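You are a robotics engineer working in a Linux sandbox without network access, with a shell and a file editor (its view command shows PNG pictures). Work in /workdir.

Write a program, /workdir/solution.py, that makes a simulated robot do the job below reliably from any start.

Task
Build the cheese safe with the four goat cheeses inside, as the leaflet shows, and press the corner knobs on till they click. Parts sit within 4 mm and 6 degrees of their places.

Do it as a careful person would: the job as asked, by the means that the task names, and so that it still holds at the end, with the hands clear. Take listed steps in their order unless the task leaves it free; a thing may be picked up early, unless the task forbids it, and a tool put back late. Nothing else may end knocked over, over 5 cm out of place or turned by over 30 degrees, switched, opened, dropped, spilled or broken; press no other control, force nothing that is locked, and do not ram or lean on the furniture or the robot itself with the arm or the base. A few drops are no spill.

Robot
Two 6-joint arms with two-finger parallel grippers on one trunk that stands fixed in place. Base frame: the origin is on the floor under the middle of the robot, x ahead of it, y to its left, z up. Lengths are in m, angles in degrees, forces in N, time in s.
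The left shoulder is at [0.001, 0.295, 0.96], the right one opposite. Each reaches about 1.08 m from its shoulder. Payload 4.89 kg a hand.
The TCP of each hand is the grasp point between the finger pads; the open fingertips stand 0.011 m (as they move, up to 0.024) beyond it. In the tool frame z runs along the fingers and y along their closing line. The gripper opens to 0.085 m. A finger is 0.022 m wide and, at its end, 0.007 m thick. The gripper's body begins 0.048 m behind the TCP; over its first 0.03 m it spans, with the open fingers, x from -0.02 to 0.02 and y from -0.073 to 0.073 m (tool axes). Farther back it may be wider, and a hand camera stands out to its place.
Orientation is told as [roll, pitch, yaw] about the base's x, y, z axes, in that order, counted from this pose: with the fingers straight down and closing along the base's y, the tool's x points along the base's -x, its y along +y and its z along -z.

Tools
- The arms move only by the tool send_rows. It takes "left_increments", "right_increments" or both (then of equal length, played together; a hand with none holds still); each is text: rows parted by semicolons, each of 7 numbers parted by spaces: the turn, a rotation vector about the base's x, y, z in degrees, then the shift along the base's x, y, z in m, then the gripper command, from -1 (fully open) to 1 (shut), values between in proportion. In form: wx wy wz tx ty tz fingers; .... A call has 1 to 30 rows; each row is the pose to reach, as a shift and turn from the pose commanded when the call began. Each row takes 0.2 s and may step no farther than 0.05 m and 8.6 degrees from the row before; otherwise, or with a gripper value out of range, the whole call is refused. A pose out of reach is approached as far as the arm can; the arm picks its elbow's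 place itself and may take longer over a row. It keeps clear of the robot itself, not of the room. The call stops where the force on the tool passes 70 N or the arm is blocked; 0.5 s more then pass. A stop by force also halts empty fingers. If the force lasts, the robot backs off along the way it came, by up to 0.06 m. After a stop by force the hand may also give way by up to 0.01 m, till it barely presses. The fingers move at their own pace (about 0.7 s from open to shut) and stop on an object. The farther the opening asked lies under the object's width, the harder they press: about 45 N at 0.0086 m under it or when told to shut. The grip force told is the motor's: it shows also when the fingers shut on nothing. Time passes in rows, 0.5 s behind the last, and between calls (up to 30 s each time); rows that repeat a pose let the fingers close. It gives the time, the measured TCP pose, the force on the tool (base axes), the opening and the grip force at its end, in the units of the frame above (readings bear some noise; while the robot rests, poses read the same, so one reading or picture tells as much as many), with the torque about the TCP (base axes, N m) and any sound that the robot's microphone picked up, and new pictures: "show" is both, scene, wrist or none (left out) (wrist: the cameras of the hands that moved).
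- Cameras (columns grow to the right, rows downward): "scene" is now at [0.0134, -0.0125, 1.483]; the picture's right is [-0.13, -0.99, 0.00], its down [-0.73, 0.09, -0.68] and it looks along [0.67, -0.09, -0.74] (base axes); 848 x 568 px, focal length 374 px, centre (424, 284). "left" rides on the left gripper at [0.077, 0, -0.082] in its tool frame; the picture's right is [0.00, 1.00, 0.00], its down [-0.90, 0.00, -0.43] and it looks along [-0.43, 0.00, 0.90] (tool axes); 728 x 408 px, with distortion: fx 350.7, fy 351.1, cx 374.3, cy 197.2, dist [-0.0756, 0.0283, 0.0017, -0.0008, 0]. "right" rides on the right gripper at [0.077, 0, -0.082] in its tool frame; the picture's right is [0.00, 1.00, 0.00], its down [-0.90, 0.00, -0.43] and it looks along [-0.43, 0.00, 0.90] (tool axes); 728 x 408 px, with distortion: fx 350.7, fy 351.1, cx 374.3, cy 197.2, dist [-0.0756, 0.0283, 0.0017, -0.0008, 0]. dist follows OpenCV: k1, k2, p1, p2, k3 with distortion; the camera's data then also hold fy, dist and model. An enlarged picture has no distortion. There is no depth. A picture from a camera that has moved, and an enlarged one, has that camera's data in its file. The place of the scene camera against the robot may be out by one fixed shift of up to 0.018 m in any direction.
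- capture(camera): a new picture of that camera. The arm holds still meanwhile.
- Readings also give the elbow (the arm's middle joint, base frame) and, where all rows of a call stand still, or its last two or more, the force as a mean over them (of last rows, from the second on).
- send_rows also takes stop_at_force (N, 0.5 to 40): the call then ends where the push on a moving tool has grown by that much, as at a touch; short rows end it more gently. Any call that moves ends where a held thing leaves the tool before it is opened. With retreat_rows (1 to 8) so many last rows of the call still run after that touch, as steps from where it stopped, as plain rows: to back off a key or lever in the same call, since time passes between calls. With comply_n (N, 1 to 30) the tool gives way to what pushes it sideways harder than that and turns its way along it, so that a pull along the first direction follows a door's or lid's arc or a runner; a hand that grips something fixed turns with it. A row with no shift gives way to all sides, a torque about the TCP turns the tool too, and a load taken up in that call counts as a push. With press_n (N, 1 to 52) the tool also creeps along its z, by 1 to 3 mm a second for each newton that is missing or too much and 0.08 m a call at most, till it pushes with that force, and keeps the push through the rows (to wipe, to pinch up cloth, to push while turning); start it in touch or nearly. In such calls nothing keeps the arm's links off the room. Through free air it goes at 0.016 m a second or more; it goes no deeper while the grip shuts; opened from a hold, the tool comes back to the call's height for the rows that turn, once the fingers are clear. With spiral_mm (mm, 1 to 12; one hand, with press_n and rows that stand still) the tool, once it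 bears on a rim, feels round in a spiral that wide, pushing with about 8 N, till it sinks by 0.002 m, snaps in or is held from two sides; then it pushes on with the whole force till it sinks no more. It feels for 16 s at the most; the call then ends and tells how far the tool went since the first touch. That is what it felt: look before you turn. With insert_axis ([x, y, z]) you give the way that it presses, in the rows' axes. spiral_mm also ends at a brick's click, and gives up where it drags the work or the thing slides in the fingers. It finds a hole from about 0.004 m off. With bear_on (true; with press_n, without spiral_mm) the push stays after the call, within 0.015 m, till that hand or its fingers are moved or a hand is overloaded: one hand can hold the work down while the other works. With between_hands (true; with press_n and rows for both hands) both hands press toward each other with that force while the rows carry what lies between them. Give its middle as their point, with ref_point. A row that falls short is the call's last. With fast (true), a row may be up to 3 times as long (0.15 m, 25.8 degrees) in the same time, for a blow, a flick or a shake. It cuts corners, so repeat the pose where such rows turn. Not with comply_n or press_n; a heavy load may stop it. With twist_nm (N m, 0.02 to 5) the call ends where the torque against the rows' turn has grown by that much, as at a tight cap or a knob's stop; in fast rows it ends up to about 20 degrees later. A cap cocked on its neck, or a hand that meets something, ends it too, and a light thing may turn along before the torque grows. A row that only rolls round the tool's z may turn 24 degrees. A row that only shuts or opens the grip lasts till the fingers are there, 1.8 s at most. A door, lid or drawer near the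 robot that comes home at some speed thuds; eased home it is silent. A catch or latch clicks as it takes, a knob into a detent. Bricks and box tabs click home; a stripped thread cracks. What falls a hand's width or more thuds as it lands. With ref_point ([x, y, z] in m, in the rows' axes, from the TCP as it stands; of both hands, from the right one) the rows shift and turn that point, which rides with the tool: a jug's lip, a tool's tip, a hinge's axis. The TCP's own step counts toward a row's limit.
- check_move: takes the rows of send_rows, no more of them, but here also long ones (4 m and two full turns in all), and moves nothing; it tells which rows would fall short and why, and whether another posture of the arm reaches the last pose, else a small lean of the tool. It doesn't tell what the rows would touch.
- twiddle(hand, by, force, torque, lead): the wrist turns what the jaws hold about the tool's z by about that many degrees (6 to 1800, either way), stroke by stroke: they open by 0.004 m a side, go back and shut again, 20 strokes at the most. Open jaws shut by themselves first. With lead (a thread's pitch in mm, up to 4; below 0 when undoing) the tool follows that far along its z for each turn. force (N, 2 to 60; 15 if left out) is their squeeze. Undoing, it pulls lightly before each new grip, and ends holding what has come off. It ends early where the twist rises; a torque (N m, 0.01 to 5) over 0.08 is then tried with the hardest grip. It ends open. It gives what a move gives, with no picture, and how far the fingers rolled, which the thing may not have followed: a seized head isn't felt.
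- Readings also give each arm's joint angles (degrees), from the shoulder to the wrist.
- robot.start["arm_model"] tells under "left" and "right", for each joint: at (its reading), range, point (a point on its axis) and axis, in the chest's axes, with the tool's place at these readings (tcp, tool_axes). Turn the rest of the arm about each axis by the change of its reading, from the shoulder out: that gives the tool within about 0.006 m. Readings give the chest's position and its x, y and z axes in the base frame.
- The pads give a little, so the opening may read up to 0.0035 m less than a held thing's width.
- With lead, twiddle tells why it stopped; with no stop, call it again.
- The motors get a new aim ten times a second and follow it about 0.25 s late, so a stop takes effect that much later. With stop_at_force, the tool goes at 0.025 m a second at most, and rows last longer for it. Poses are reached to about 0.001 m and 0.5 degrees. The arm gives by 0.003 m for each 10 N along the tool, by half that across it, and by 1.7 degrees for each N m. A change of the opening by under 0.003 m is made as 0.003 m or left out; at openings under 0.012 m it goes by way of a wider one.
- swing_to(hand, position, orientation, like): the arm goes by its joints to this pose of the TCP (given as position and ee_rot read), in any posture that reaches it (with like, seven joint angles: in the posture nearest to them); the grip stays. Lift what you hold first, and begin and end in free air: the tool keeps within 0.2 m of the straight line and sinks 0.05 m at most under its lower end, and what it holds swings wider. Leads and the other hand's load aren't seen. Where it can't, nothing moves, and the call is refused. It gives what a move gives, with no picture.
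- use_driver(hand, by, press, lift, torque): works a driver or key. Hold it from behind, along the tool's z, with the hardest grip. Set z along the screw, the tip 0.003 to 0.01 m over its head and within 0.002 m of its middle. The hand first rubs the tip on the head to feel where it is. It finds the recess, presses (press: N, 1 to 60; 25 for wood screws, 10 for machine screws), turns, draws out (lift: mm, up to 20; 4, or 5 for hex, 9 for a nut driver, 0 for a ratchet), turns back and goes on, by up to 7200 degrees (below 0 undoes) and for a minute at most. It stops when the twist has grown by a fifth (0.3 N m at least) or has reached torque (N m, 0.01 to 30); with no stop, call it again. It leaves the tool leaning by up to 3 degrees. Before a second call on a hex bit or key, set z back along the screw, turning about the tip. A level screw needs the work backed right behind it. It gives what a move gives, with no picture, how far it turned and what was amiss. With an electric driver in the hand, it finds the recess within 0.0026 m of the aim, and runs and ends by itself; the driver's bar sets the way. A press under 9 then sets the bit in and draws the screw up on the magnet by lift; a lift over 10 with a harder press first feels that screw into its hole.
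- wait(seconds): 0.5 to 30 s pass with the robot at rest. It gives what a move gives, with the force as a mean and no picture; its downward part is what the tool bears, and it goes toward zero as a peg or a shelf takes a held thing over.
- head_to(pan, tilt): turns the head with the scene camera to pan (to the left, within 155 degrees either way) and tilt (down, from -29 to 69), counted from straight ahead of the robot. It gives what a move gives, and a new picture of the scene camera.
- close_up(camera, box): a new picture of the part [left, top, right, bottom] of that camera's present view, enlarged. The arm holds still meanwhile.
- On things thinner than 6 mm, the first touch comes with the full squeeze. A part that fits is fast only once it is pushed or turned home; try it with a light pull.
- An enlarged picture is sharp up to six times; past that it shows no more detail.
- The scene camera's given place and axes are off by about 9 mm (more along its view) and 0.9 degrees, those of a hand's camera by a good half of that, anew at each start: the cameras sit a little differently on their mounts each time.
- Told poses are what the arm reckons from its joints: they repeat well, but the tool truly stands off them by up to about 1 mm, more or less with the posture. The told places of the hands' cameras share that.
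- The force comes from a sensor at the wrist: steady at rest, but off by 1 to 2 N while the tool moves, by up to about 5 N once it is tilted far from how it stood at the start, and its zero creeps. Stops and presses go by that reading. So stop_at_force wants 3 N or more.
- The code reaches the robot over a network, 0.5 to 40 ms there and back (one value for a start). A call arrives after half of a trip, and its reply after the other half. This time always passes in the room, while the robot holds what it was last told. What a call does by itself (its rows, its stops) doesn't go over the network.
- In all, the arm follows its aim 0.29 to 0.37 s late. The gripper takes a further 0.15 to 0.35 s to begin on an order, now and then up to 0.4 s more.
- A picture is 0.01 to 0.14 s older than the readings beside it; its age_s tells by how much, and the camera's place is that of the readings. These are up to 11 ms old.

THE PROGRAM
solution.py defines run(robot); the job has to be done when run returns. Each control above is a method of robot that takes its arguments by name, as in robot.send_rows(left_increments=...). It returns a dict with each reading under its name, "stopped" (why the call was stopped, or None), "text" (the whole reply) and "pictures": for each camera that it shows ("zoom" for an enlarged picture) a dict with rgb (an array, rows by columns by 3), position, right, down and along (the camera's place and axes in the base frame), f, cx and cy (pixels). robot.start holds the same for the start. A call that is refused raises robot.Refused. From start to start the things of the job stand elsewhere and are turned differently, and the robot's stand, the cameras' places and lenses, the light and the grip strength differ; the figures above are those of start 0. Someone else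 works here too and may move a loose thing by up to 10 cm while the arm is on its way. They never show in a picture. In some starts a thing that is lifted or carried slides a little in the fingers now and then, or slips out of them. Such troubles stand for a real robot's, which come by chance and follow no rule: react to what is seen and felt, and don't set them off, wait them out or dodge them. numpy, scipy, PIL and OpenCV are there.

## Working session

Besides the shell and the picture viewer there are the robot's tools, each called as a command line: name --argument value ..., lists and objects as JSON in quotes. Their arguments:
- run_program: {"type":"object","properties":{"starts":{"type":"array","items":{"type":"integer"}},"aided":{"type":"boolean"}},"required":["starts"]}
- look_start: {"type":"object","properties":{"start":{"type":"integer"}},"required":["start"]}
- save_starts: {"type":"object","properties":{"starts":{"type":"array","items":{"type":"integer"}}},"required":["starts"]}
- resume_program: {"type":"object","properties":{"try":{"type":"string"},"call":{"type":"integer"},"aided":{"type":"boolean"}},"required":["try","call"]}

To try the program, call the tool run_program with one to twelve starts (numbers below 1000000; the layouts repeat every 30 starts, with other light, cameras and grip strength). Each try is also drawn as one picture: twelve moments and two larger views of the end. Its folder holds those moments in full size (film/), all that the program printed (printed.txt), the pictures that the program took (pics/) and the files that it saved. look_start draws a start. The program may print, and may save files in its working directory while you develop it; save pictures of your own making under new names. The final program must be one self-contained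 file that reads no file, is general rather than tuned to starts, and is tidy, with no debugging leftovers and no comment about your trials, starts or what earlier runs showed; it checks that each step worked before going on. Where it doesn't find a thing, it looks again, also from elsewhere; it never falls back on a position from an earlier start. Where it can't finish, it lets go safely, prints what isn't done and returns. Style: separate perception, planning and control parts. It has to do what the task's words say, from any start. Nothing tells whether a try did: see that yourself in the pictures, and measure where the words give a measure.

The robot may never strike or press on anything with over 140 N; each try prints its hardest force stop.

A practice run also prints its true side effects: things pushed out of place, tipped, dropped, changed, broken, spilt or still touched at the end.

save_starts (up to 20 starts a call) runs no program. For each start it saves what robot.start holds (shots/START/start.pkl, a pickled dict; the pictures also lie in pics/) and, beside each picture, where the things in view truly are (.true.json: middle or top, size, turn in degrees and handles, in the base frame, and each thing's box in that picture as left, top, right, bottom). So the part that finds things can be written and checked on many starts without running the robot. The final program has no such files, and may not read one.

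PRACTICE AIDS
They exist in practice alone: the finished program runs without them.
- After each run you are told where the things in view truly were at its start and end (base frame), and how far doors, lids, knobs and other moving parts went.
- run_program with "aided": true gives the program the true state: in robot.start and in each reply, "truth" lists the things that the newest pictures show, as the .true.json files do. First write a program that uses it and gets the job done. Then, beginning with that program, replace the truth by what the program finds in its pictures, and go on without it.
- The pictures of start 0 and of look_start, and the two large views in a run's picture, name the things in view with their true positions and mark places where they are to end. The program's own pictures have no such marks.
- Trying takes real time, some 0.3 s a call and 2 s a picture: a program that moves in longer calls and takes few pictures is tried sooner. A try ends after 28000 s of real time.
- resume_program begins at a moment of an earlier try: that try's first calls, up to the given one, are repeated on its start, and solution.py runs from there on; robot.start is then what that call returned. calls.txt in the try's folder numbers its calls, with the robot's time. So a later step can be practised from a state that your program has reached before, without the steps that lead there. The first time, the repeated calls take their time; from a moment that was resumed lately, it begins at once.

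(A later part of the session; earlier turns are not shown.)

```bash
cd /workdir; cat dev/mock.py dev/lib.py dev/tools.py dev/data.py; cat dev/b5.py dev/b6.py dev/t14.py
```

```text
"""A crude offline stand-in for the robot (flat rendering, no dynamics), to shake out logic errors."""
import sys,os,glob,json,pickle
exec(''.join(open(f).read() for f in sorted(glob.glob('/workdir/src/*.py')))+open('/workdir/dev/harness.py').read()+"\n_RESUME=''\n")
LAYOUT={RACK:[(-.3,.105,0)],CHEESE:[(u,-.105,0) for u in(.15,.23,.31,.39)],POST:[(u,v,0) for u in(.145,.2) for v in(-.035,.025)],PANEL:[(u,-.061,90) for u in(-.418,-.362,-.306)],FRONT:[(-.25,-.061,90)],ROOF:[(.34,.05,0)],KNOB:[(u,v,0) for u in(-.14,-.195) for v in(-.107,-.047)]}
COL={FLOOR:(215,150,70),RACK:(215,180,120),CHEESE:(225,225,210),POST:(220,185,110),PANEL:(50,110,85),FRONT:(150,40,35),ROOF:(220,190,115),KNOB:(70,38,25)}
DARK=(60,35,25)
def painted(k):
    out=[(s,COL[k]) for s in k.shape.solids]
    if k is ROOF: out=[out[0]]+[(s,DARK) for s,c in out[1:]]
    if k is FRONT: out[-2]=(out[-2][0],(220,215,190)); out[-1]=(out[-1][0],(200,160,60))
    for i,m in enumerate(m for m in k.shape.marks if len(m)>2): out.append((Solid(np.vstack([m+[0,0,1e-4],m-[0,0,1e-3]])),(50,55,60) if k is FLOOR and i==0 else DARK))
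    return out
PAINT={k:painted(k) for k in COL}
class Mock:
    class Refused(Exception): pass
    def __init__(s,n,events=()):
        s.st=st=pickle.load(open(f'/workdir/shots/{n}/start.pkl','rb')); s.rng=np.random.default_rng(n); s.events=list(events); s.n=0
        t=[t for t in json.load(open(f'/workdir/shots/{n}/pics/000_scene.true.json'))['things'] if 'floor' in t['name']][0]
        s.F=F=shift([*t['centre'][:2],0.742])@turn(t['yaw']*Z); s.floor=Part(FLOOR,F)
        s.parts=[Part(k,F@shift([u,v,0])@turn(a*Z)) for k,L in LAYOUT.items() for u,v,a in L]
        s.static=[(block(.7,.32,-.05,-.004),(200,140,70),F@shift([0,.1,0])),(box((-.46,.46),(-.146,.184),(-.004,0)),(125,128,135),F)]
        s.static+=[(so,DARK,p.pose) for p in s.parts if p.kind.stand for so in p.kind.stand.solids]
        s.tool={h:frame(Rotation.from_euler('xyz',st[h+'_ee_rot'],degrees=True).as_matrix(),st[h+'_position'])@DOWN for h in('left','right')}
        s.w=0.085; s.f=0; s.held=None; s.t=0; s.err=np.eye(4); s.clicked=set()
        s.cam=inverse(s.tool['right'])@View(st['pictures']['right']).told
        s.mount=shift(s.rng.normal(0,.003,3))@turn(s.rng.normal(0,.3,3)); s.smount=shift(s.rng.normal(0,.005,3))@turn(s.rng.normal(0,.5,3))
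        s.start={**st,**s.read()}; s.rays={}
    def read(s,stopped=None,sound=''):
        r=dict(t=s.t,stopped=stopped,text=sound,pictures={})
        for h in s.tool:
            T=s.tool[h]@(s.err if h=='right' else np.eye(4))
            r[h+'_position']=list(T[:3,3].round(4).tolist()); r[h+'_ee_rot']=Rotation.from_matrix((T@DOWN)[:3,:3]).as_euler('xyz',degrees=True).round(1).tolist()
            r[h+'_ft_force']=[0,0,0]; r[h+'_moment']=[0,0,0]; r[h+'_gripper_width']=round(s.w,4) if h=='right' else .085; r[h+'_gripper_force']=s.f
        r['truth']=[dict(name=_NAMES[p.kind.name],centre=apply(p.pose,p.kind.height/2*Z),yaw=yaw_of(p.pose),tilt=round(angle_between(p.pose[:3,2],Z))) for p in [s.floor,*s.parts]]
        return r
    def render(s,pic,told,mount,extra):
        v=View({**pic,'position':told[:3,3],'right':told[:3,0],'down':told[:3,1],'along':told[:3,2]},mount); W,H=v.size
        if W not in s.rays:
            xy=(np.dstack(np.meshgrid(np.arange(W),np.arange(H)))-v.middle)/v.focal
            if v.distortion is not None: xy=cv2.undistortPoints(xy.reshape(-1,1,2),np.eye(3),np.array(v.distortion,float)).reshape(H,W,2)
            s.rays[W]=np.dstack([xy,np.ones((H,W))]).astype(np.float32)
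        R=s.rays[W]; im=np.zeros((H,W,3),np.float32)+(110,60,50); dep=np.full((H,W),9.,np.float32)
        for so,col,T in s.static+[(so,c,p.pose) for p in [s.floor,*s.parts] for so,c in PAINT[p.kind]]+extra:
            L=inverse(v.pose)@T; c=apply(L,so.corners)
            if c[:,2].max()<0.01: continue
            if c[:,2].min()<0.02: x0,y0,x1,y1=0,0,W,H
            else: px=v.pixels(c); m=3+0.04*np.ptp(px,axis=0).max(); x0,y0=np.maximum(px.min(0)-m,0).astype(int); x1,y1=np.minimum(px.max(0)+m,(W,H)).astype(int)
            if x1<=x0 or y1<=y0: continue
            n=(so.planes[:,:3]@L[:3,:3].T).astype(np.float32); d=(so.planes[:,3]-n@L[:3,3]).astype(np.float32)
            rate=R[y0:y1,x0:x1]@n.T; rate[np.abs(rate)<1e-9]=1e-9; t=-d/rate
            en=np.where(rate<0,t,-1); k=en.argmax(-1); en=en.max(-1); hit=(en<np.where(rate>0,t,9).min(-1))&(en>0)&(en<dep[y0:y1,x0:x1])
            sh=0.68+0.32*(so.planes[:,:3]@T[:3,:3].T)@unit(np.array([-.45,.2,.87]))
            dep[y0:y1,x0:x1][hit]=en[hit]; im[y0:y1,x0:x1][hit]=sh[k[hit]][:,None]*col
        im=cv2.GaussianBlur(im,(0,0),0.8)+s.rng.normal(0,1.5,im.shape)
        return {**pic,'rgb':im.clip(0,255).astype(np.uint8),'position':told[:3,3],'right':told[:3,0],'down':told[:3,1],'along':told[:3,2]}
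    def tick(s):
        s.n+=1
        for e in list(s.events):
            if e(s): s.events.remove(e)
    def capture(s,camera):
        s.tick(); pic=s.st['pictures'][camera]; T=s.tool['right']@s.err
        p=s.render(pic,View(pic).told,s.smount,[]) if camera=='scene' else s.render(pic,T@s.cam,s.mount,[(so,(30,30,30),T) for so in fingers(round(s.w,3)).solids])
        return dict(stopped=None,text='',pictures={camera:p},truth=s.read()['truth'])
    def head_to(s,pan,tilt): return s.capture('scene')
    def wait(s,seconds): return s.read()
    def support(s,p):
        """The height at which the part comes to rest where it is, and the slot's pose if it's over one."""
        k=p.kind
        for sl in k.slots:
            for a in np.arange(0,360,k.symmetry) if k.symmetry else [yaw_of(inverse(s.floor.pose@sl)@p.pose)]:
                S=s.floor.pose@sl@turn(a*Z); low=k.body.corners[k.body.corners[:,2]<1e-4]
                miss=np.linalg.norm((apply(S,low)-apply(p.pose,low))[:,:2],axis=1).max()
                if miss<0.0018 or (not k.travel and miss<0.01): return S[2,3],(S if k.travel else None)
                if miss<0.01: return S[2,3]+k.travel,None
        inside=np.abs(apply(inverse(s.floor.pose),p.pose[:3,3])[:2]).max()<0.095
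        return 0.742+(max(0.03,*[q.pose[2,3]-.742+.01 for q in s.parts if q.kind in(RACK,ROOF) and q is not p and distance(q.pose,s.floor.pose)<.16]+[0]) if inside else 0),None
    def send_rows(s,left_increments=None,right_increments=None,**kw):
        s.tick(); h='left' if left_increments else 'right'; rows=np.array([[float(x) for x in r.split()] for r in (left_increments or right_increments).split(';')])
        A=prev=s.tool[h]; assert len(rows)<=30 and np.abs(rows[:,6]).max()<=1; stopped=None; sound=''
        for r in rows:
            B=displaced(A,r[:3],r[3:6]); a,d=difference(prev,B)
            if np.linalg.norm(a)>8.6 or np.linalg.norm(d)>0.05: raise s.Refused('row too long')
            prev=B
        s.t+=0.2*len(rows)+0.7
        if h=='left': s.tool[h]=B; return s.read()
        if np.abs(rows[:,:6]).max()>1e-4: s.err=shift(s.rng.normal(0,.0002,3))@turn(s.rng.normal(0,.1,3))
        want=(1-rows[-1,6])/2*.085
        if s.held and want>s.held[0].kind.hold.width+.001: s.drop()
        for r in rows:
            B=displaced(A,r[:3],r[3:6]); T=B@s.err
            if s.held:
                p,G=s.held; old=p.pose; p.pose=T@inverse(G); z,S=s.support(p); sinking=p.pose[2,3]<old[2,3]-0.001 and np.linalg.norm((p.pose-old)[:2,3])<0.004
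                if p.kind is KNOB and S is not None and id(p) not in s.clicked and sinking and p.pose[2,3]<z+0.003:
                    if kw.get('stop_at_force',70)<15: z+=0.003
                    else: s.clicked.add(id(p)); sound='sound: a click'
                if p.pose[2,3]<z-0.0005 and sinking:
                    B=raised(B,z-p.pose[2,3]); p.pose=raised(p.pose,z-p.pose[2,3]); stopped='stopped: the force on the tool changed'
            s.tool[h]=B; T=B@s.err
            pts=apply(T,hand(round(max(s.w,want),3)).skin)
            for q in [s.floor,*s.parts]:
                if not(s.held and q is s.held[0]) and q.kind.body.gap(apply(inverse(q.pose),pts)).min()<-0.001: print('MOCK: hand touches',q.kind.name,'call',s.n)
            if stopped: break
        if not s.held:
            s.w=want; s.f=0 if want>0.001 else 45
            for p in s.parts:
                c=apply(inverse(T)@p.pose,p.kind.hold.height*Z)
                if want<p.kind.hold.width and np.linalg.norm(c)<0.022 and abs(c[1])<0.012:
                    p.pose=shift(-c[1]*T[:3,1])@p.pose; s.held=(p,inverse(p.pose)@T); s.w=p.kind.hold.width; s.f=5 if want else 45
        return s.read(stopped,sound)
    def drop(s):
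        p=s.held[0]; s.held=None; z,S=s.support(p); hz=p.pose[2,3]
        p.pose=levelled(p.pose) if S is None else S.copy(); p.pose[2,3]=hz if p.kind is KNOB and S is not None and id(p) not in s.clicked and hz<z+.011 else z
    def report(s):
        bad=[]
        for p in s.parts:
            d=min(distance(p.pose,s.floor.pose@sl) for sl in p.kind.slots)
            if d>0.003: bad.append((p.kind.name,round(d,3)))
        print('MOCK RESULT',bad or 'all in place','clicks',len(s.clicked))
if __name__=='__main__':
    os.makedirs('/tmp/mock',exist_ok=True); os.chdir('/tmp/mock'); ev=[]
    if len(sys.argv)>2: exec(open('/workdir/dev/events.py').read()); ev=eval(sys.argv[2])
    m=Mock(int(sys.argv[1]),ev); run(m); m.report()
import glob as _g
exec(''.join(open(f).read() for f in sorted(_g.glob('/workdir/src/*.py'))+['/workdir/dev/tools.py']))
import json
NAMES={'rack':'drying rack','cheese':'goat cheese','post':'grooved post','gauze panel':'gauze panel','front panel':'front panel','roof':'safe roof','knob':'corner knob','floor':'cheese safe floor'}
def tpose(t): return shift([*t['centre'][:2],0.742])@turn(t['yaw']*Z)
LAYOUT={RACK:[(-.3,.105,0)],CHEESE:[(u,-.105,0) for u in(.15,.23,.31,.39)],POST:[(u,v,0) for u in(.145,.2) for v in(-.035,.025)],PANEL:[(u,-.061,90) for u in(-.418,-.362,-.306)],FRONT:[(-.25,-.061,90)],ROOF:[(.34,.05,0)],KNOB:[(u,v,0) for u in(-.14,-.195) for v in(-.107,-.047)]}
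def true_world(F):
    w=World(Area(F,(-.55,.55),(-.146,.184)))
    for k,L in LAYOUT.items():
        for u,v,a in L:
            p=F@shift([u,v,0])@turn(a*Z); w.loose.append(Part(k,p))
            if k.stand: w.stands.append(Part(k,p))
    return w
import pickle,glob,sys,time,os
from PIL import Image
np.set_printoptions(precision=4,suppress=True,linewidth=200)
def loadpic(p): return pickle.load(open(p,'rb'))
def overlay(view,bodies,name=None,scale=2,others=(),crop=None):
    im=cv2.resize(view.rgb.astype(np.uint8),None,fx=scale,fy=scale,interpolation=cv2.INTER_CUBIC)
    for sh,T in bodies:
        e=EdgeSamples(view,sh,T,others,0.001,count=600)
        if not len(e.points): continue
        m,t=e.match(np.zeros(len(e.points)),max(1,0.0004/e.pixel))
        for o,mm,tt in zip(e.origins,m,t):
            c=(0,255,0) if tt>0.12 and abs(mm)<max(1,0.0004/e.pixel) else (255,0,255)
            cv2.circle(im,tuple(np.round(((o+0.5)*scale-0.5)*16).astype(int)),12,c,-1,cv2.LINE_AA,4)
    if crop: im=im[crop[1]*scale:crop[3]*scale,crop[0]*scale:crop[2]*scale]
    if name: Image.fromarray(im).save(name)
    return im
def sheet(ims,cols,name):
    h=max(i.shape[0] for i in ims);w=max(i.shape[1] for i in ims);rows=(len(ims)+cols-1)//cols
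    W=np.zeros((h*rows,w*cols,3),np.uint8)
    for k,i in enumerate(ims): W[h*(k//cols):h*(k//cols)+i.shape[0],w*(k%cols):w*(k%cols)+i.shape[1]]=i
    Image.fromarray(W).save(name)
def backproject(view,px,z):
    xy=(np.array(px,float)-view.middle)/view.focal
    if view.distortion is not None:
        xy=cv2.undistortPoints(xy.reshape(-1,1,2),np.eye(3),np.array(view.distortion)).reshape(xy.shape)
    d=np.concatenate([xy,np.ones(xy.shape[:-1]+(1,))],-1)@view.pose[:3,:3].T
    o=view.pose[:3,3]
    return o+d*((z-o[2])/d[...,2:])
def rectify(view,T,xr,yr,res):
    xs=np.arange(*xr,res);ys=np.arange(*yr,res)[::-1]
    P=np.dstack([*np.meshgrid(xs,ys),np.zeros((len(ys),len(xs)))])
    return cv2.remap(view.rgb,view.project(apply(T,P)).astype(np.float32),None,cv2.INTER_CUBIC).clip(0,255).astype(np.uint8)
def escore(sh,T,views,others=(),wmm=0.25):
    tot=[]
    for v in views:
        e=EdgeSamples(v,sh,T,others,0.001,count=600)
        if len(e.points)<5: continue
        m,t=e.match(np.zeros(len(e.points)),max(0.6,wmm*1e-3/e.pixel)); tot.append(t.mean())
    return np.mean(tot)
def tune(fn,par,items,spread,steps=(0.0006,0.0003,0.00015),keys=None,others=()):
    """items: list of (pose, views)"""
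    par=dict(par); items=[list(i) for i in items]
    for st in steps:
        for rep in range(2):
            sh=fn(**par)
            for it in items: it[0]=fit_shape(sh,it[0],it[1],spread,others,reaches=(0.002,0.001)).pose
            for k in keys or par:
                c=[par[k]+d*st for d in(-2,-1,0,1,2)]
                sc=[]
                for x in c:
                    try: s=fn(**{**par,k:x}); sc.append(np.mean([escore(s,T,V,others,max(0.2,st*700)) for T,V in items]))
                    except Exception as ex: sc.append(0)
                par[k]=c[int(np.argmax(sc))]
    return {k:round(float(v),5) for k,v in par.items()},[i[0] for i in items]
NOTES=[]
def note(*a): NOTES.append(a)
def records(run):
    f=open(f'/workdir/runs/{run}/rec.pkl','rb'); out=[]; cps={}
    while True:
        try: e=pickle.load(f)
        except EOFError: break
        if e[0]=='checkpoint': cps[e[1]]=e[2]
        else: out.append(e)
    return out,cps
def told(r,h='right'): return frame(Rotation.from_euler('xyz',r[h+'_ee_rot'],degrees=True).as_matrix(),r[h+'_position'])@DOWN
def recview(R,n,mount=np.eye(4),cam='right'):
    p=dict(R[n][2]['pictures'][cam]); p['rgb']=cv2.imdecode(p['rgb'],1)
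    r=[e[2] for e in R[:n+1] if 'right_position' in e[2]][-1]
    v=View(p,mount,[(fingers(round(r['right_gripper_width'],3)),told(r))] if cam!='scene' else ()); v.tool=told(r); v.truth=R[n][2].get('truth'); return v
exec(open('/workdir/dev/lib.py').read())
def wview(p,M=np.eye(4)):
    p=loadpic(p)
    T=p['tool'] if 'tool' in p else frame(Rotation.from_euler('xyz',p['rot'],degrees=True).as_matrix(),p['tcp'])@DOWN
    v=View(p,M,[(fingers(round(p.get('width',0.085),3)),T)]); v.tool=T; v.truth=p.get('truth'); return v
def floor_of(tr): return tpose([t for t in tr if 'floor' in t['name']][0])
def load006(s):
    vs=[wview(f'/workdir/runs/006_start{s}/{n}.pkl') for n in('s0','s1','s2')]
    F=floor_of(sum([v.truth for v in vs],[]))
    def posed(v): return F@shift(v[:3])@turn(v[3:6])
    def mounted(v): return shift(v[6:9])@turn(v[9:])
    def sample(v,r):
        for w in vs: w.mount=mounted(v)
        return [EdgeSamples(w,FLOOR.shape,posed(v),(),r) for w in vs]
    v,q,l=adjust(sample,lambda v,g:g.predicted(posed(v),g.view.told@mounted(v)),(.0007,.0007,.0005,.2,.2,.3,.006,.006,.006,.7,.7,.7),(0.02,0.012,0.005,0.002,0.001))
    for w in vs: w.mount=mounted(v)
    near={n:wview(f'/workdir/runs/006_start{s}/{n}.pkl',mounted(v)) for n in('post','pan','knob','rack','ch1','ch2','ch3','ch4')}
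    return levelled(posed(v)),vs,near
def load008(s):
    R,c=records(f'008_start{s}'); st=c[12]
    return st['floor'],[recview(R,n,st['mount']) for n in(4,6,8,10,12)],R,c
SURVEYS=[os.path.basename(p) for p in sorted(glob.glob('/workdir/runs/0*_start*')) if os.path.basename(p)[:3] in('008','010','011') or os.path.basename(p) in('009_start304','009_start306')]
def survey_views(run):
    """Raw wrist views of a recorded survey (mount = identity), the true floor, and the records."""
    R,c=records(run); n=5 if run[:3] in('008','009') else 9
    idx=[i for i,e in enumerate(R) if e[0]=='capture' and e[1]['camera']=='right'][:n]
    tr=sum([R[i][2].get('truth') or [] for i in idx],[])
    return [recview(R,i) for i in idx],floor_of(tr),R
def true_mount(vs,F):
    def posed(v): return F@shift(v[:3])@turn(v[3:6])
    def mounted(v): return shift(v[6:9])@turn(v[9:])
    def sample(v,r):
        for w in vs: w.mount=mounted(v)
        return [EdgeSamples(w,FLOOR.shape,posed(v),(),r) for w in vs]
    v,q,l=adjust(sample,lambda v,g:g.predicted(posed(v),g.view.told@mounted(v)),(.0007,.0007,.00001,.2,.2,.4,.006,.006,.006,.7,.7,.7),(0.02,0.012,0.005,0.002,0.001))
    for w in vs: w.mount=mounted(v)
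    return mounted(v),posed(v),q
exec(open('/workdir/dev/data.py').read())
MT=pickle.load(open('/workdir/dev/mounts.pkl','rb'))
V=[]
for run in SURVEYS:
    vs,F,R=survey_views(run)
    for v in vs[:5:2]:
        v.mount=MT[run][0]; v.hand=[]; V.append((run,v))
def pads(hw,inner,mid,outer,tip,base,r):
    prof=[(hw,base),*[(hw-r+r*np.cos(a),tip-r+r*np.sin(a)) for a in np.radians((0,30,60,90))]]
    return Shape([Solid([(a*x,s*y,z) for a in(-1,1) for x,z in prof for y in ys]) for s in(-1,1) for ys in((inner,mid-0.0002),(mid,outer))])
par=dict(hw=0.011,inner=0.0425,mid=0.0438,outer=0.049,tip=0.0107,base=-0.0265,r=0.005)
by={}
for run,v in V: by.setdefault(run,[]).append(v)
for run,v in V: v.told=inverse(v.tool)@v.told
sp=(.002,.002,.002,.3,.3,.3)
def best(sh,vs): return max((fit_shape(sh,shift(np.array(d)*.0012),vs,sp,reaches=(0.002,0.001,0.0005)) for d in [(0,0,0),(0,1,0),(0,-1,0),(1,0,1),(-1,0,-1),(1,0,-1),(-1,0,1)]),key=lambda f:f.quality)
for it in range(2):
    fits=[best(pads(**par),vs) for vs in by.values()]
    items=[(f.pose,vs) for f,vs in zip(fits,by.values())]
    D=np.array([f.pose[:3,3] for f in fits])*1000; print(par,D.mean(0),D.std(0),np.mean([f.quality for f in fits]))
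    if it==0: par,P=tune(pads,par,items,(.0003,.0003,.0003,.05,.05,.05),steps=(0.0003,0.00015))
for run,d,f in zip(by,D,fits): print(run,d.round(1),round(f.quality,2),Rotation.from_matrix(f.pose[:3,:3]).as_rotvec(degrees=True).round(2))
sheet([overlay(i[1][0],[(pads(**par),i[0])],scale=2,crop=(60,240,700,408)) for i in items[2:6]],1,'/workdir/view/a.png')
exec(open('/workdir/dev/data.py').read())
R,c=records('009_start306')
st=R[0][2]; p=dict(st['pictures']['right']); p['rgb']=cv2.imdecode(p['rgb'],1); N=inverse(told(st))@View(p).told
print(N, p.keys(), R[4][2].keys(), R[4][2]['text'])
for i,e in enumerate(R):
    if e[0]=='capture' and e[1]['camera']=='right':
        v=recview(R,i); T=v.told@inverse(N); r,d=difference(v.tool,T)
        last=R[i-1]; mv=''
        if last[0]=='send_rows':
            rows=np.array([[float(x) for x in r_.split()] for r_ in last[1]['right_increments'].split(';')]); mv=(rows[-1]-(rows[-2] if len(rows)>1 else 0))[:6].round(3)
        print(i,(d*1000).round(1),r.round(2),v_age if (v_age:=R[i][2]['pictures']['right'].get('age_s')) else '',mv)
exec(open('/workdir/dev/data.py').read())
def report(w,F):
    tw=true_world(F)
    for k in Builder.SEARCH_ORDER:
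        out=[]
        for p in w.loose_parts(k):
            t=min(tw.loose_parts(k),key=lambda t:distance(t.pose,p.pose)); a=yaw_of(inverse(t.pose)@p.pose); a=(a+k.symmetry/2)%k.symmetry-k.symmetry/2 if k.symmetry else 0
            f=measure(k,p.pose,V,w.bodies(p),0.001)
            out.append('%s[%.2f %.0fmm %.0f]'%('!!' if distance(t.pose,p.pose)>0.004 or abs(a)>4 else '',f.quality,1000*distance(t.pose,p.pose),a))
        print('  %-6s'%k.name[:6],*out,'MISSING'*w.missing(k), [n[3] for n in NOTES if n[0]=='facings' and n[1]==k.name and n[3]] or '')
if __name__=='__main__':
  for s in [201,202,203,*range(101,107)]:
    F,V=(load006(s) if s<200 else load008(s))[:2]
    NOTES.clear(); t0=time.time()
    w=World(Area(F,(-.55,.55),(-.146,.184))); w.align(V)
    for k in (ROOF,RACK,CHEESE,FRONT,PANEL): w.search(k,V)
    w.align(V)
    for k in (POST,KNOB): w.search(k,V)
    print(s,'%.1fs'%(time.time()-t0)); report(w,F)
```

```bash
cd /workdir; python dev/b6.py 2>&1 | head -70; cat runs/009_start306/log.txt | head -150 | cut -c1-260
```

```text
[[ 0.0001 -0.9027 -0.4302  0.0773]
 [ 1.      0.0001 -0.0001 -0.0009]
 [ 0.0001 -0.4302  0.9027 -0.0814]
 [ 0.      0.      0.      1.    ]] dict_keys(['position', 'right', 'down', 'along', 'f', 'cx', 'cy', 'fy', 'dist', 'model', 'age_s', 'rgb']) dict_keys(['stopped', 'text', 'taken', 'truth', 'pictures']) taken
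4 [ 0.3 -0.4 -0.1] [-0.05 -0.03 -0.03] 0.017 [-0.031 -1.453 -2.296  0.031  0.025 -0.004]
6 [-0.3  0.3 -0. ] [-0.07  0.01  0.04] 0.048 [-0.032 -0.171  4.277  0.025 -0.033  0.   ]
8 [-0.9  0.  -0.2] [0.01 0.03 0.01] 0.038 [-0.309  0.889  7.544 -0.003  0.013  0.   ]
10 [-1.4 -1.1  0.1] [-0.   -0.    0.02] 0.041 [ 0.002  0.007  7.509 -0.026  0.033 -0.   ]
12 [-0.9 -0.1  0.1] [-0.06  0.02 -0.01] 0.031 [ 0.003 -0.006 -7.496 -0.019  0.015  0.   ]
14 [-0.7  0.2  0. ] [ 0.03  0.01 -0.02] 0.042 [ 0.003  0.004  0.125  0.018  0.018 -0.036]
18 [-0.8  0.1  0.1] [-0.07  0.01 -0.02] 0.035 [0. 0. 0. 0. 0. 0.]
21 [-0.8 -0.2  0.1] [-0.05 -0.03  0.06] 0.03 [ 0.     0.     0.    -0.    -0.     0.018]
23 [-1.4 -0.5 -0.2] [-0.02  0.06  0.06] 0.045 [-0.007  0.006  1.928  0.028  0.005 -0.01 ]
27 [-1.3 -0.2 -0.1] [0.01 0.05 0.02] 0.036 [0. 0. 0. 0. 0. 0.]
30 [-1.2 -0.5 -0.2] [ 0.    0.01 -0.01] 0.048 [0.    0.    0.    0.    0.    0.018]
32 [-1.1 -0.3 -0.2] [-0.05  0.05 -0.01] 0.044 [ 0.005 -0.001 -0.002 -0.    -0.009 -0.041]
36 [-1.1 -0.5 -0.1] [-0.03  0.04  0.04] 0.022 [0. 0. 0. 0. 0. 0.]
39 [-1.2 -0.4  0.2] [-0.05  0.06  0.03] 0.024 [ 0.     0.     0.     0.    -0.     0.018]
41 [ 0.  -0.1 -0.1] [-0.03 -0.03 -0.03] 0.02 [ 0.661 -0.184 -8.031  0.026 -0.003 -0.007]
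45 [-0.1  0.4 -0.1] [-0.03 -0.02 -0.01] 0.028 [0. 0. 0. 0. 0. 0.]
48 [0.2 0.3 0.2] [-0.05  0.06  0.02] 0.03 [ 0.     0.     0.    -0.002  0.     0.018]
50 [ 0.4 -0.2  0.4] [0.02 0.04 0.07] 0.031 [-0.012 -1.167 -0.002  0.009 -0.025 -0.025]
54 [0.2 0.4 0.1] [-0.05 -0.03  0.06] 0.023 [0. 0. 0. 0. 0. 0.]
57 [0.5 0.  0.3] [-0.05  0.02 -0.02] 0.032 [ 0.     0.     0.    -0.006  0.     0.017]
59 [ 0.7 -0.2  0.3] [-0.07 -0.05  0.01] 0.043 [-0.018  0.088 -7.833  0.035 -0.018  0.   ]
63 [ 0.9 -0.6  0.1] [-0.06 -0.01 -0.  ] 0.017 [0. 0. 0. 0. 0. 0.]
66 [ 0.6 -0.5  0.4] [ 0.01 -0.03  0.06] 0.043 [ 0.     0.     0.    -0.004  0.004  0.02 ]
68 [ 0.7 -0.3 -0.5] [-0.04 -0.02 -0.  ] 0.024 [ 1.262  1.202  0.151  0.039 -0.017 -0.001]
72 [-0.7  0.3  0.1] [-0.03  0.08  0.06] 0.017 [0. 0. 0. 0. 0. 0.]
75 [-0.8  0.2  0.1] [0.01 0.03 0.  ] 0.024 [ 0.     0.     0.    -0.002 -0.001  0.021]
77 [-1.1 -1.2  0.1] [-0.03  0.07  0.04] 0.021 [-0.763  0.511  8.033  0.011 -0.005 -0.001]
81 [-1.  -0.  -0.3] [-0.03  0.04  0.07] 0.032 [0. 0. 0. 0. 0. 0.]
84 [-1.   0.2  0. ] [-0.06  0.01  0.04] 0.035 [0.    0.    0.    0.001 0.001 0.021]
86 [-0.7  0.4 -0.1] [-0.03 -0.01  0.06] 0.027 [-0.085  0.05  -0.01   0.013 -0.039 -0.002]
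91 [-0.1 -1.8 -0.1] [-0.02 -0.    0.04] 0.039 [ 0. -0.  0.  0.  0.  0.]
94 [ 0.1 -1.7  0. ] [-0.06 -0.02  0.02] 0.031 [ 0.     0.     0.    -0.001 -0.001  0.021]
96 [ 0.2 -1.5  0.2] [0.01 0.03 0.03] 0.047 [-0.293  0.336 -0.01  -0.036  0.02  -0.004]
100 [-0.1 -1.6  0.2] [-0.03 -0.    0.02] 0.04 [0. 0. 0. 0. 0. 0.]
103 [-0.2 -1.6  0.1] [-0.04 -0.01  0.03] 0.027 [ 0.     0.     0.    -0.    -0.     0.018]
105 [-0.1 -1.8  0.1] [-0.06  0.01  0.01] 0.03 [-0.006  0.001  0.007 -0.032  0.026 -0.002]
109 [ 0.  -1.6 -0.1] [-0.    0.    0.03] 0.043 [0. 0. 0. 0. 0. 0.]
112 [-0.1 -2.   0. ] [-0.08 -0.01  0.02] 0.017 [ 0.     0.     0.     0.    -0.     0.018]
114 [ 0.1 -1.6  0.2] [-0.04  0.04 -0.  ] 0.028 [-0.597  0.588  0.036 -0.034  0.021 -0.005]
118 [ 0.2 -0.4  0.2] [-0.04 -0.03  0.  ] 0.028 [0. 0. 0. 0. 0. 0.]
121 [ 0.8 -0.2 -0.2] [ 0.03 -0.01  0.02] 0.02 [ 0.     0.     0.    -0.001  0.001  0.018]
123 [-0.8  0.3 -0. ] [0.04 0.04 0.04] 0.048 [ 0.098  0.143  7.675 -0.022  0.011 -0.012]
127 [ 0.7 -0.2  0.1] [0.   0.02 0.02] 0.03 [0. 0. 0. 0. 0. 0.]
130 [ 0.7 -0.7 -0.1] [-0.01  0.07  0.06] 0.033 [0.    0.    0.    0.    0.    0.018]
132 [-0.4 -1.9 -0.8] [-0.06  0.05  0.04] 0.03 [ 4.859  1.731 -6.622  0.03  -0.015 -0.023]
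136 [-0.2 -1.9 -0.4] [-0.04  0.01  0.04] 0.038 [0. 0. 0. 0. 0. 0.]
141 [-0.7 -1.6 -0.3] [-0.    0.05  0.02] 0.018 [ 0.     0.     0.    -0.011 -0.003  0.014]
143 [-0.4 -1.7 -0.3] [-0.09  0.    0.  ] 0.048 [ 0.     0.     0.     0.     0.    -0.037]
147 [-0.3 -1.7  0. ] [-0.07  0.05  0.05] 0.044 [0. 0. 0. 0. 0. 0.]
151 [-0.1 -1.9  0.2] [-0.03  0.08  0.01] 0.036 [0.    0.    0.    0.    0.    0.018]
153 [-0.1 -1.9 -0.1] [-0.06  0.01 -0.01] 0.035 [ 0.     0.     0.     0.     0.    -0.039]
157 [-0.3 -2.1  0.4] [ 0.02  0.02 -0.02] 0.031 [0. 0. 0. 0. 0. 0.]
161 [-0.2 -1.9 -0.2] [-0.07  0.    0.04] 0.034 [0.    0.    0.    0.    0.    0.018]
163 [ 0.9 -1.4 -0. ] [-0.01  0.02 -0.  ] 0.037 [ 0.     0.     0.     0.025 -0.012 -0.033]
167 [ 0.9 -1.4  0.3] [-0.05  0.04  0.07] 0.024 [0. 0. 0. 0. 0. 0.]
172 [ 0.5 -1.2  0.2] [-0.02  0.01  0.06] 0.044 [-0.101 -0.199  0.017  0.     0.001  0.02 ]
174 [ 0.5 -0.3 -0.3] [0.03 0.02 0.06] 0.022 [-0.188 -0.024  4.497  0.009 -0.011 -0.037]
178 [ 0.4 -0.2  0.3] [-0.03  0.03  0.02] 0.032 [0. 0. 0. 0. 0. 0.]
183 [ 0.7 -0.1 -0. ] [-0.05  0.02 -0.01] 0.036 [-0.099 -0.754  0.031  0.001  0.     0.019]
185 [-0.2  0.2 -0.2] [-0.04  0.06  0.05] 0.044 [ 0.37   0.808  7.525 -0.023 -0.003  0.01 ]
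   #1 2.4 send_rows n1  [0.5352, -0.4259, 1.0796] [0.0, 0.0, 0.0] F [0.6, 0.3, 0.0] M [-0.03, 0.08, 0.0] w 0.085 0.2  
   #2 capture
  board [0.01, 0.39]
   #3 5.2 send_rows n7  [0.7526, -0.2505, 1.0485] [0.0, -9.8, -16.0] F [0.1, -0.1, -0.1] M [0.03, 0.03, 0.01] w 0.085 0.0  
   #4 capture
   #5 7.7 send_rows n7  [0.9238, -0.482, 1.0485] [0.1, -9.9, 13.9] F [0.2, 0.4, 0.2] M [-0.05, 0.04, -0.02] w 0.085 0.0  
   #6 capture
   #7 10.1 send_rows n8  [0.8961, -0.3812, 1.0492] [-0.2, 0.0, 73.6] F [0.3, 0.1, 0.0] M [-0.01, 0.02, 0.0] w 0.085 0.0  
   #8 capture
   #9 12.1 send_rows n6  [0.7397, -0.1835, 1.0481] [0.3, 0.0, 118.7] F [0.6, -0.1, 0.5] M [0.05, 0.08, 0.01] w 0.085 0.1  
   #10 capture
   #11 14.5 send_rows n8  [0.5893, -0.0668, 1.0483] [-0.1, 0.0, 58.9] F [0.7, -0.6, -0.4] M [0.1, 0.1, 0.01] w 0.085 0.2  
   #12 capture
mount (-2.7 -0.3 -8.7 mm; -0.5 0.0 -0.0) q 0.88 floor [ 0.8128 -0.2624  0.7402] err(-1.1 0.5 -1.8; yaw 90.5 tilt 0)
  board [0.03, 0.46]
  facings roof [783] False
  found roof 1 0.8284 2814.0
  facings rack [1760, -1101] False
  found rack 1 0.9048 4959.8442
  facings cheese [100] False
  found cheese 1 0.8421 342.0
  facings cheese [115] False
  found cheese 2 0.8793 348.0
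  facings cheese [77] False
  found cheese 2 0.8571 252.0
  facings cheese [71] False
  found cheese 2 0.9091 198.0
  facings front panel [1078, 910] [np.float64(0.72), 0.0]
  found front panel 1 0.8954 3121.9059
  facings gauze panel [408] False
  found gauze panel 1 0.8103 1566.0
  facings gauze panel [370] False
  found gauze panel 2 0.8041 1455.0
  facings gauze panel [486] False
  found gauze panel 2 0.8891 1434.0
  facings post [371, 196, 52, 239] False
  found post 1 0.8274 1338.0
  facings post [222, 18, 72, 290] False
  found post 2 0.8466 978.0
  facings post [394, 215, 26, 207] False
  found post 2 0.8689 1236.0
  facings post [247, 169, 66, 125] False
  found post 4 0.8889 729.0
  facings knob [66] False
  found knob 1 0.9623 159.0
  facings knob [55] False
  found knob 2 0.9767 129.0
  facings knob [77] False
  found knob 2 0.9531 192.0
  facings knob [82] False
  found knob 2 0.9841 189.0
  label [np.float64(0.7160453591932456), 0.0]
found {'rack': 1, 'chees': 4, 'post': 4, 'gauze': 3, 'front': 1, 'roof': 1, 'knob': 4}
   roof [0.3404 0.0503 0.0002] 0.1 err(0.9 -0.7 -1.6; yaw 0.6 tilt 0)
   rack [-0.3002  0.1049  0.0002] 0.0 err(0.1 -0.8 -1.1; yaw 0.5 tilt 0)
   cheese [ 0.1499 -0.1052  0.0001] 0.0 err(-0.1 -1.6 -1.7; yaw 0.5 tilt 0)
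   cheese [ 0.2304 -0.105  -0.    ] 0.0 err(0.5 -1.5 -1.8; yaw 0.5 tilt 0)
   cheese [ 0.3106 -0.1049 -0.    ] 0.0 err(0.8 -1.4 -1.8; yaw 0.5 tilt 0)
   cheese [ 0.3907 -0.1049  0.    ] 0.0 err(0.3 -0.8 -1.8; yaw 0.5 tilt 0)
   front panel [-0.2499 -0.0619  0.0005] 90.0 err(-1.3 4.9 -1.8; yaw 0.4 tilt 0)
   gauze panel [-0.3058 -0.0619  0.0007] 90.2 err(-1.4 -0.7 -1.6; yaw 0.6 tilt 0)
   gauze panel [-0.3618 -0.0624  0.0009] 90.0 err(-2.1 -0.6 -1.4; yaw 0.5 tilt 0)
   gauze panel [-0.4176 -0.0622  0.0011] 90.0 err(-2.1 -0.6 -1.2; yaw 0.5 tilt 0)
   post [0.1451 0.0251 0.0003] 1.1 err(-0.2 -0.7 -1.0; yaw 1.6 tilt 0)
   post [0.2002 0.0254 0.0003] -1.7 err(0.5 -0.3 -1.1; yaw -1.2 tilt 0)
   post [ 0.145  -0.0348  0.0005] -0.1 err(-0.1 -0.5 -0.8; yaw 0.4 tilt 0)
   post [ 0.2002 -0.0346  0.0002] -1.2 err(0.6 -0.1 -1.2; yaw -0.8 tilt 0)
   knob [-0.1953 -0.1082  0.0002] 0.0 err(-0.2 -1.4 -1.1; yaw 0.5 tilt 0)
   knob [-0.1404 -0.1082  0.0001] 0.0 err(54.6 -1.4 -1.3; yaw 0.5 tilt 0)
   knob [-0.1401 -0.048   0.0003] 0.0 err(55.0 58.8 -1.0; yaw 0.5 tilt 0)
   knob [-0.1951 -0.0481  0.0003] 0.0 err(-0.0 58.7 -1.0; yaw 0.5 tilt 0)
== call 12 t 14 cpu 7 built 0
  job rack 0 0 105 0 0.0351
   #13 22.2 send_rows n5  [0.6773, 0.0256, 0.8688] [-0.1, 0.0, 59.5] F [-0.1, -0.3, 0.7] M [0.07, -0.04, 0.0] w 0.0398 0.0  
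   #14 capture
  facings rack [1641, -1235] False
 loose rack q 0.89/4788 (0.4 0.0 -0.2 mm; 0.0 0.0 0.0) err(0.5 -0.8 -1.3; yaw 0.5 tilt 0)
   #15 25.2 send_rows n2 {'stop_at_force': 4} [0.678, 0.0246, 0.8149] [-0.1, -0.2, 59.5] F [0.6, 0.5, 0.7] M [-0.08, 0.07, 0.01] w 0.0398 0.0  
   #16 26.6 send_rows n1  [0.6779, 0.0246, 0.815] [-0.1, -0.2, 59.5] F [0.1, 0.4, 1.0] M [-0.06, 0.02, 0.03] w 0.0156 43.0  
   #17 30.8 send_rows n16  [0.8124, -0.2624, 0.8573] [-0.1, -0.2, 59.5] F [0.2, 0.6, -0.3] M [-0.07, 0.03, 0.0] w 0.0156 42.7  
   #18 capture
 held rack q 0.88/5122 vs grip (0.2 0.0 0.3 mm; 0.1 0.0 -0.1) err(0.1 -1.8 -1.7; yaw 0.4 tilt 0)
 safe q 0.97/1317 err(-0.4 -1.1 -1.9; yaw 0.5 tilt 0) part vs seat (-0.2 0.1 12.1 mm; 0.1 -0.1 -0.1)
   #19 32.6 send_rows n2 {'stop_at_force': 4} [0.8128, -0.2622, 0.8448] [-0.1, -0.2, 59.4] F [0.3, 0.8, 0.6] M [-0.08, 0.04, 0.01] w 0.0156 42.5 stopped in row 2 (right hand): the force on the tool changed by as much as was asked; the  
  gap rack (0, 0) -0.0004
   #20 34.7 send_rows n4  [0.8126, -0.262, 0.8982] [-0.1, -0.2, 59.4] F [0.3, 0.1, -0.2] M [-0.01, 0.04, 0.0] w 0.0406 0.0  
   #21 capture
 placed rack 0 q 0.87/4788 (-0.2 0.5 -0.2 mm; 0.1 0.1 -0.1) err(0.5 -1.9 -0.8; yaw 0.5 tilt 0)
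== call 21 t 35 cpu 8 built 1
  job cheese 3 0 135 0 7.9836
   #22 40.4 send_rows n9  [0.8434, -0.4426, 0.8182] [0.2, 0.2, 89.6] F [0.4, 0.8, -0.1] M [-0.12, 0.03, 0.0] w 0.0624 0.1  
   #23 capture
  facings cheese [116] False
 loose cheese q 0.91/324 (0.4 0.3 -0.0 mm; 0.0 0.0 -0.0) err(0.3 -1.4 -1.7; yaw 0.5 tilt 0)
   #24 43.2 send_rows n2 {'stop_at_force': 4} [0.8431, -0.4433, 0.7657] [0.1, 0.2, 89.6] F [0.6, 0.6, 1.0] M [-0.08, 0.07, 0.02] w 0.0624 0.1  
   #25 44.5 send_rows n1  [0.8431, -0.4433, 0.7657] [0.1, 0.2, 89.6] F [0.4, 0.5, 0.7] M [-0.07, 0.04, 0.02] w 0.0499 3.8  
   #26 51.3 send_rows n18  [0.8135, -0.2168, 0.8194] [0.1, 0.2, 89.6] F [0.2, 0.1, 0.1] M [-0.03, 0.02, 0.01] w 0.0499 3.9  
   #27 capture
 held cheese q 0.84/288 vs grip (-0.4 0.1 -0.1 mm; -0.0 -0.0 -0.0) err(0.4 -1.4 -2.1; yaw 0.6 tilt 1)
 safe q 0.97/1042 err(-0.1 -1.1 -2.0; yaw 0.5 tilt 0) part vs seat (-0.1 -0.4 12.3 mm; -0.1 0.0 0.1)
   #28 53.3 send_rows n2 {'stop_at_force': 3} [0.8139, -0.2165, 0.8059] [0.1, 0.2, 89.6] F [0.3, 0.2, 0.4] M [-0.02, 0.04, 0.0] w 0.0495 3.6 stopped in row 2 (right hand): the force on the tool changed by as much as was asked; the  
  gap cheese (0, 0) -0.0012
   #29 55.2 send_rows n4  [0.8138, -0.2164, 0.8595] [0.1, 0.2, 89.6] F [0.4, 0.1, 0.0] M [-0.04, 0.03, -0.01] w 0.0624 0.0  
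   #30 capture
 placed cheese 3 q 0.87/273 (0.2 -0.0 0.0 mm; -0.0 -0.0 -0.0) err(0.5 -1.2 -1.5; yaw 0.4 tilt 0)
== call 30 t 55 cpu 14 built 2
  job cheese 1 0 135 0 6.4901
   #31 59.8 send_rows n14  [0.8994, -0.5012, 0.8189] [0.1, 0.1, 89.6] F [0.5, 0.2, 0.5] M [-0.01, 0.05, 0.01] w 0.0624 0.0  
   #32 capture
  facings cheese [126] False
 loose cheese q 0.94/321 (0.2 0.1 0.1 mm; 0.0 0.0 -0.0) err(0.7 -1.5 -1.8; yaw 0.5 tilt 0)
   #33 62.6 send_rows n2 {'stop_at_force': 4} [0.8995, -0.5006, 0.7657] [0.0, -0.2, 89.2] F [0.2, 0.9, 0.9] M [-0.12, 0.0, 0.01] w 0.0624 0.1  
   #34 63.9 send_rows n1  [0.8995, -0.5006, 0.7652] [0.0, -0.2, 89.2] F [0.1, 0.6, 0.8] M [-0.08, 0.02, 0.01] w 0.0495 4.1  
   #35 68.1 send_rows n15  [0.8123, -0.3093, 0.8185] [0.0, -0.2, 89.2] F [1.1, 0.3, 0.3] M [-0.04, 0.14, 0.01] w 0.0495 4.1  
   #36 capture
 held cheese q 0.89/372 vs grip (0.1 -0.1 -0.1 mm; -0.0 -0.0 0.0) err(0.5 -1.5 -1.6; yaw 0.2 tilt 0)
 safe q 0.97/1249 err(-0.2 -1.3 -1.7; yaw 0.5 tilt 0) part vs seat (-0.2 -0.2 11.6 mm; -0.0 -0.0 -0.3)
   #37 69.9 send_rows n2 {'stop_at_force': 3} [0.8123, -0.3092, 0.8056] [0.0, -0.2, 89.2] F [0.4, 0.5, -0.2] M [-0.07, 0.03, 0.01] w 0.0495 4.7 stopped in row 2 (right hand): the force on the tool changed by as much as was asked; the  
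  gap cheese (0, 0) -0.0013
   #38 71.8 send_rows n4  [0.8124, -0.309, 0.8586] [0.0, -0.2, 89.2] F [0.6, -0.2, 0.4] M [0.04, 0.08, -0.01] w 0.0624 0.1  
   #39 capture
 placed cheese 1 q 0.87/324 (-0.3 -0.2 0.1 mm; 0.0 -0.0 0.0) err(0.7 -1.2 -1.2; yaw 0.5 tilt 0)
 placed cheese 3 q 0.97/189 (0.4 -0.3 -0.2 mm; -0.0 -0.0 0.0) err(0.4 -1.0 -1.2; yaw 0.5 tilt 0)
== call 39 t 72 cpu 16 built 3
  job cheese 2 0 45 5 16.7799
   #40 78.1 send_rows n15  [0.9499, -0.5571, 0.8195] [0.0, -5.0, -0.5] F [0.2, 0.1, -0.3] M [0.0, 0.03, -0.01] w 0.0624 0.1  
   #41 capture
  facings cheese [141] False
 loose cheese q 0.99/321 (-0.6 -0.5 0.0 mm; 0.0 0.0 -0.0) err(0.1 -2.0 -1.8; yaw 0.5 tilt 0)
   #42 80.9 send_rows n2 {'stop_at_force': 4} [0.9534, -0.5574, 0.7671] [0.0, -5.1, -0.5] F [0.6, 0.3, 0.3] M [-0.05, 0.09, 0.0] w 0.0624 0.0  
   #43 82.2 send_rows n1  [0.9534, -0.5573, 0.7673] [0.0, -5.1, -0.5] F [0.3, 0.7, 0.5] M [-0.06, 0.07, 0.0] w 0.0495 4.1  
   #44 89.0 send_rows n19  [0.8586, -0.2633, 0.8208] [0.0, -5.1, -0.5] F [0.1, 0.2, -0.1] M [-0.03, 0.03, 0.0] w 0.0495 4.2  
   #45 capture
 held cheese q 0.96/276 vs grip (0.3 -0.5 -0.1 mm; 0.0 -0.0 -0.0) err(-0.2 -1.5 -2.5; yaw -0.5 tilt 0)
 safe q 0.97/1012 err(-0.9 -1.4 -2.0; yaw 0.5 tilt 0) part vs seat (1.4 -0.3 12.0 mm; -0.0 -0.0 0.0)
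   #46 90.8 send_rows n2 {'stop_at_force': 3} [0.8576, -0.262, 0.8071] [0.0, -5.1, -0.5] F [0.6, 0.5, -0.3] M [-0.09, 0.09, 0.0] w 0.0495 4.5 stopped in row 2 (right hand): the force on the tool changed by as much as was asked; the  
  gap cheese (0, 0) -0.0017
   #47 92.7 send_rows n4  [0.8532, -0.2622, 0.8606] [0.0, -5.2, -0.5] F [0.6, 0.2, -0.5] M [-0.02, 0.07, -0.01] w 0.0624 0.0  
   #48 capture
 placed cheese 1 q 0.87/378 (-0.3 -0.3 -0.3 mm; -0.0 0.0 -0.0) err(0.3 -1.2 -1.5; yaw 0.5 tilt 0)
 placed cheese 2 q 0.94/255 (-0.2 -0.4 -0.3 mm; 0.0 0.0 -0.0) err(0.1 -1.0 -1.4; yaw -0.5 tilt 0)
 placed cheese 3 q 0.90/375 (0.1 0.2 -0.5 mm; 0.0 -0.0 0.0) err(-0.1 -1.1 -1.4; yaw 0.5 tilt 0)
== call 48 t 93 cpu 21 built 4
  job cheese 0 0 45 20 28.5446
   #49 98.5 send_rows n15  [0.9886, -0.6147, 0.8176] [-0.1, -19.9, -0.3] F [0.0, 0.6, -0.6] M [-0.07, 0.01, -0.02] w 0.0624 0.0  
   #50 capture
  facings cheese [140] False
 loose cheese q 1.00/312 (-0.3 0.2 -0.1 mm; 0.0 0.0 -0.0) err(-0.0 -0.6 -1.9; yaw 0.5 tilt 0)
   #51 101.3 send_rows n2 {'stop_at_force': 4} [1.0072, -0.6143, 0.7686] [-0.1, -19.9, -0.3] F [0.4, 0.4, -0.1] M [-0.02, 0.08, -0.03] w 0.0624 0.0  
   #52 103.0 send_rows n1  [1.0072, -0.6143, 0.7686] [-0.1, -19.9, -0.3] F [0.7, 0.7, -0.3] M [-0.03, 0.07, -0.03] w 0.0495 4.0  
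```

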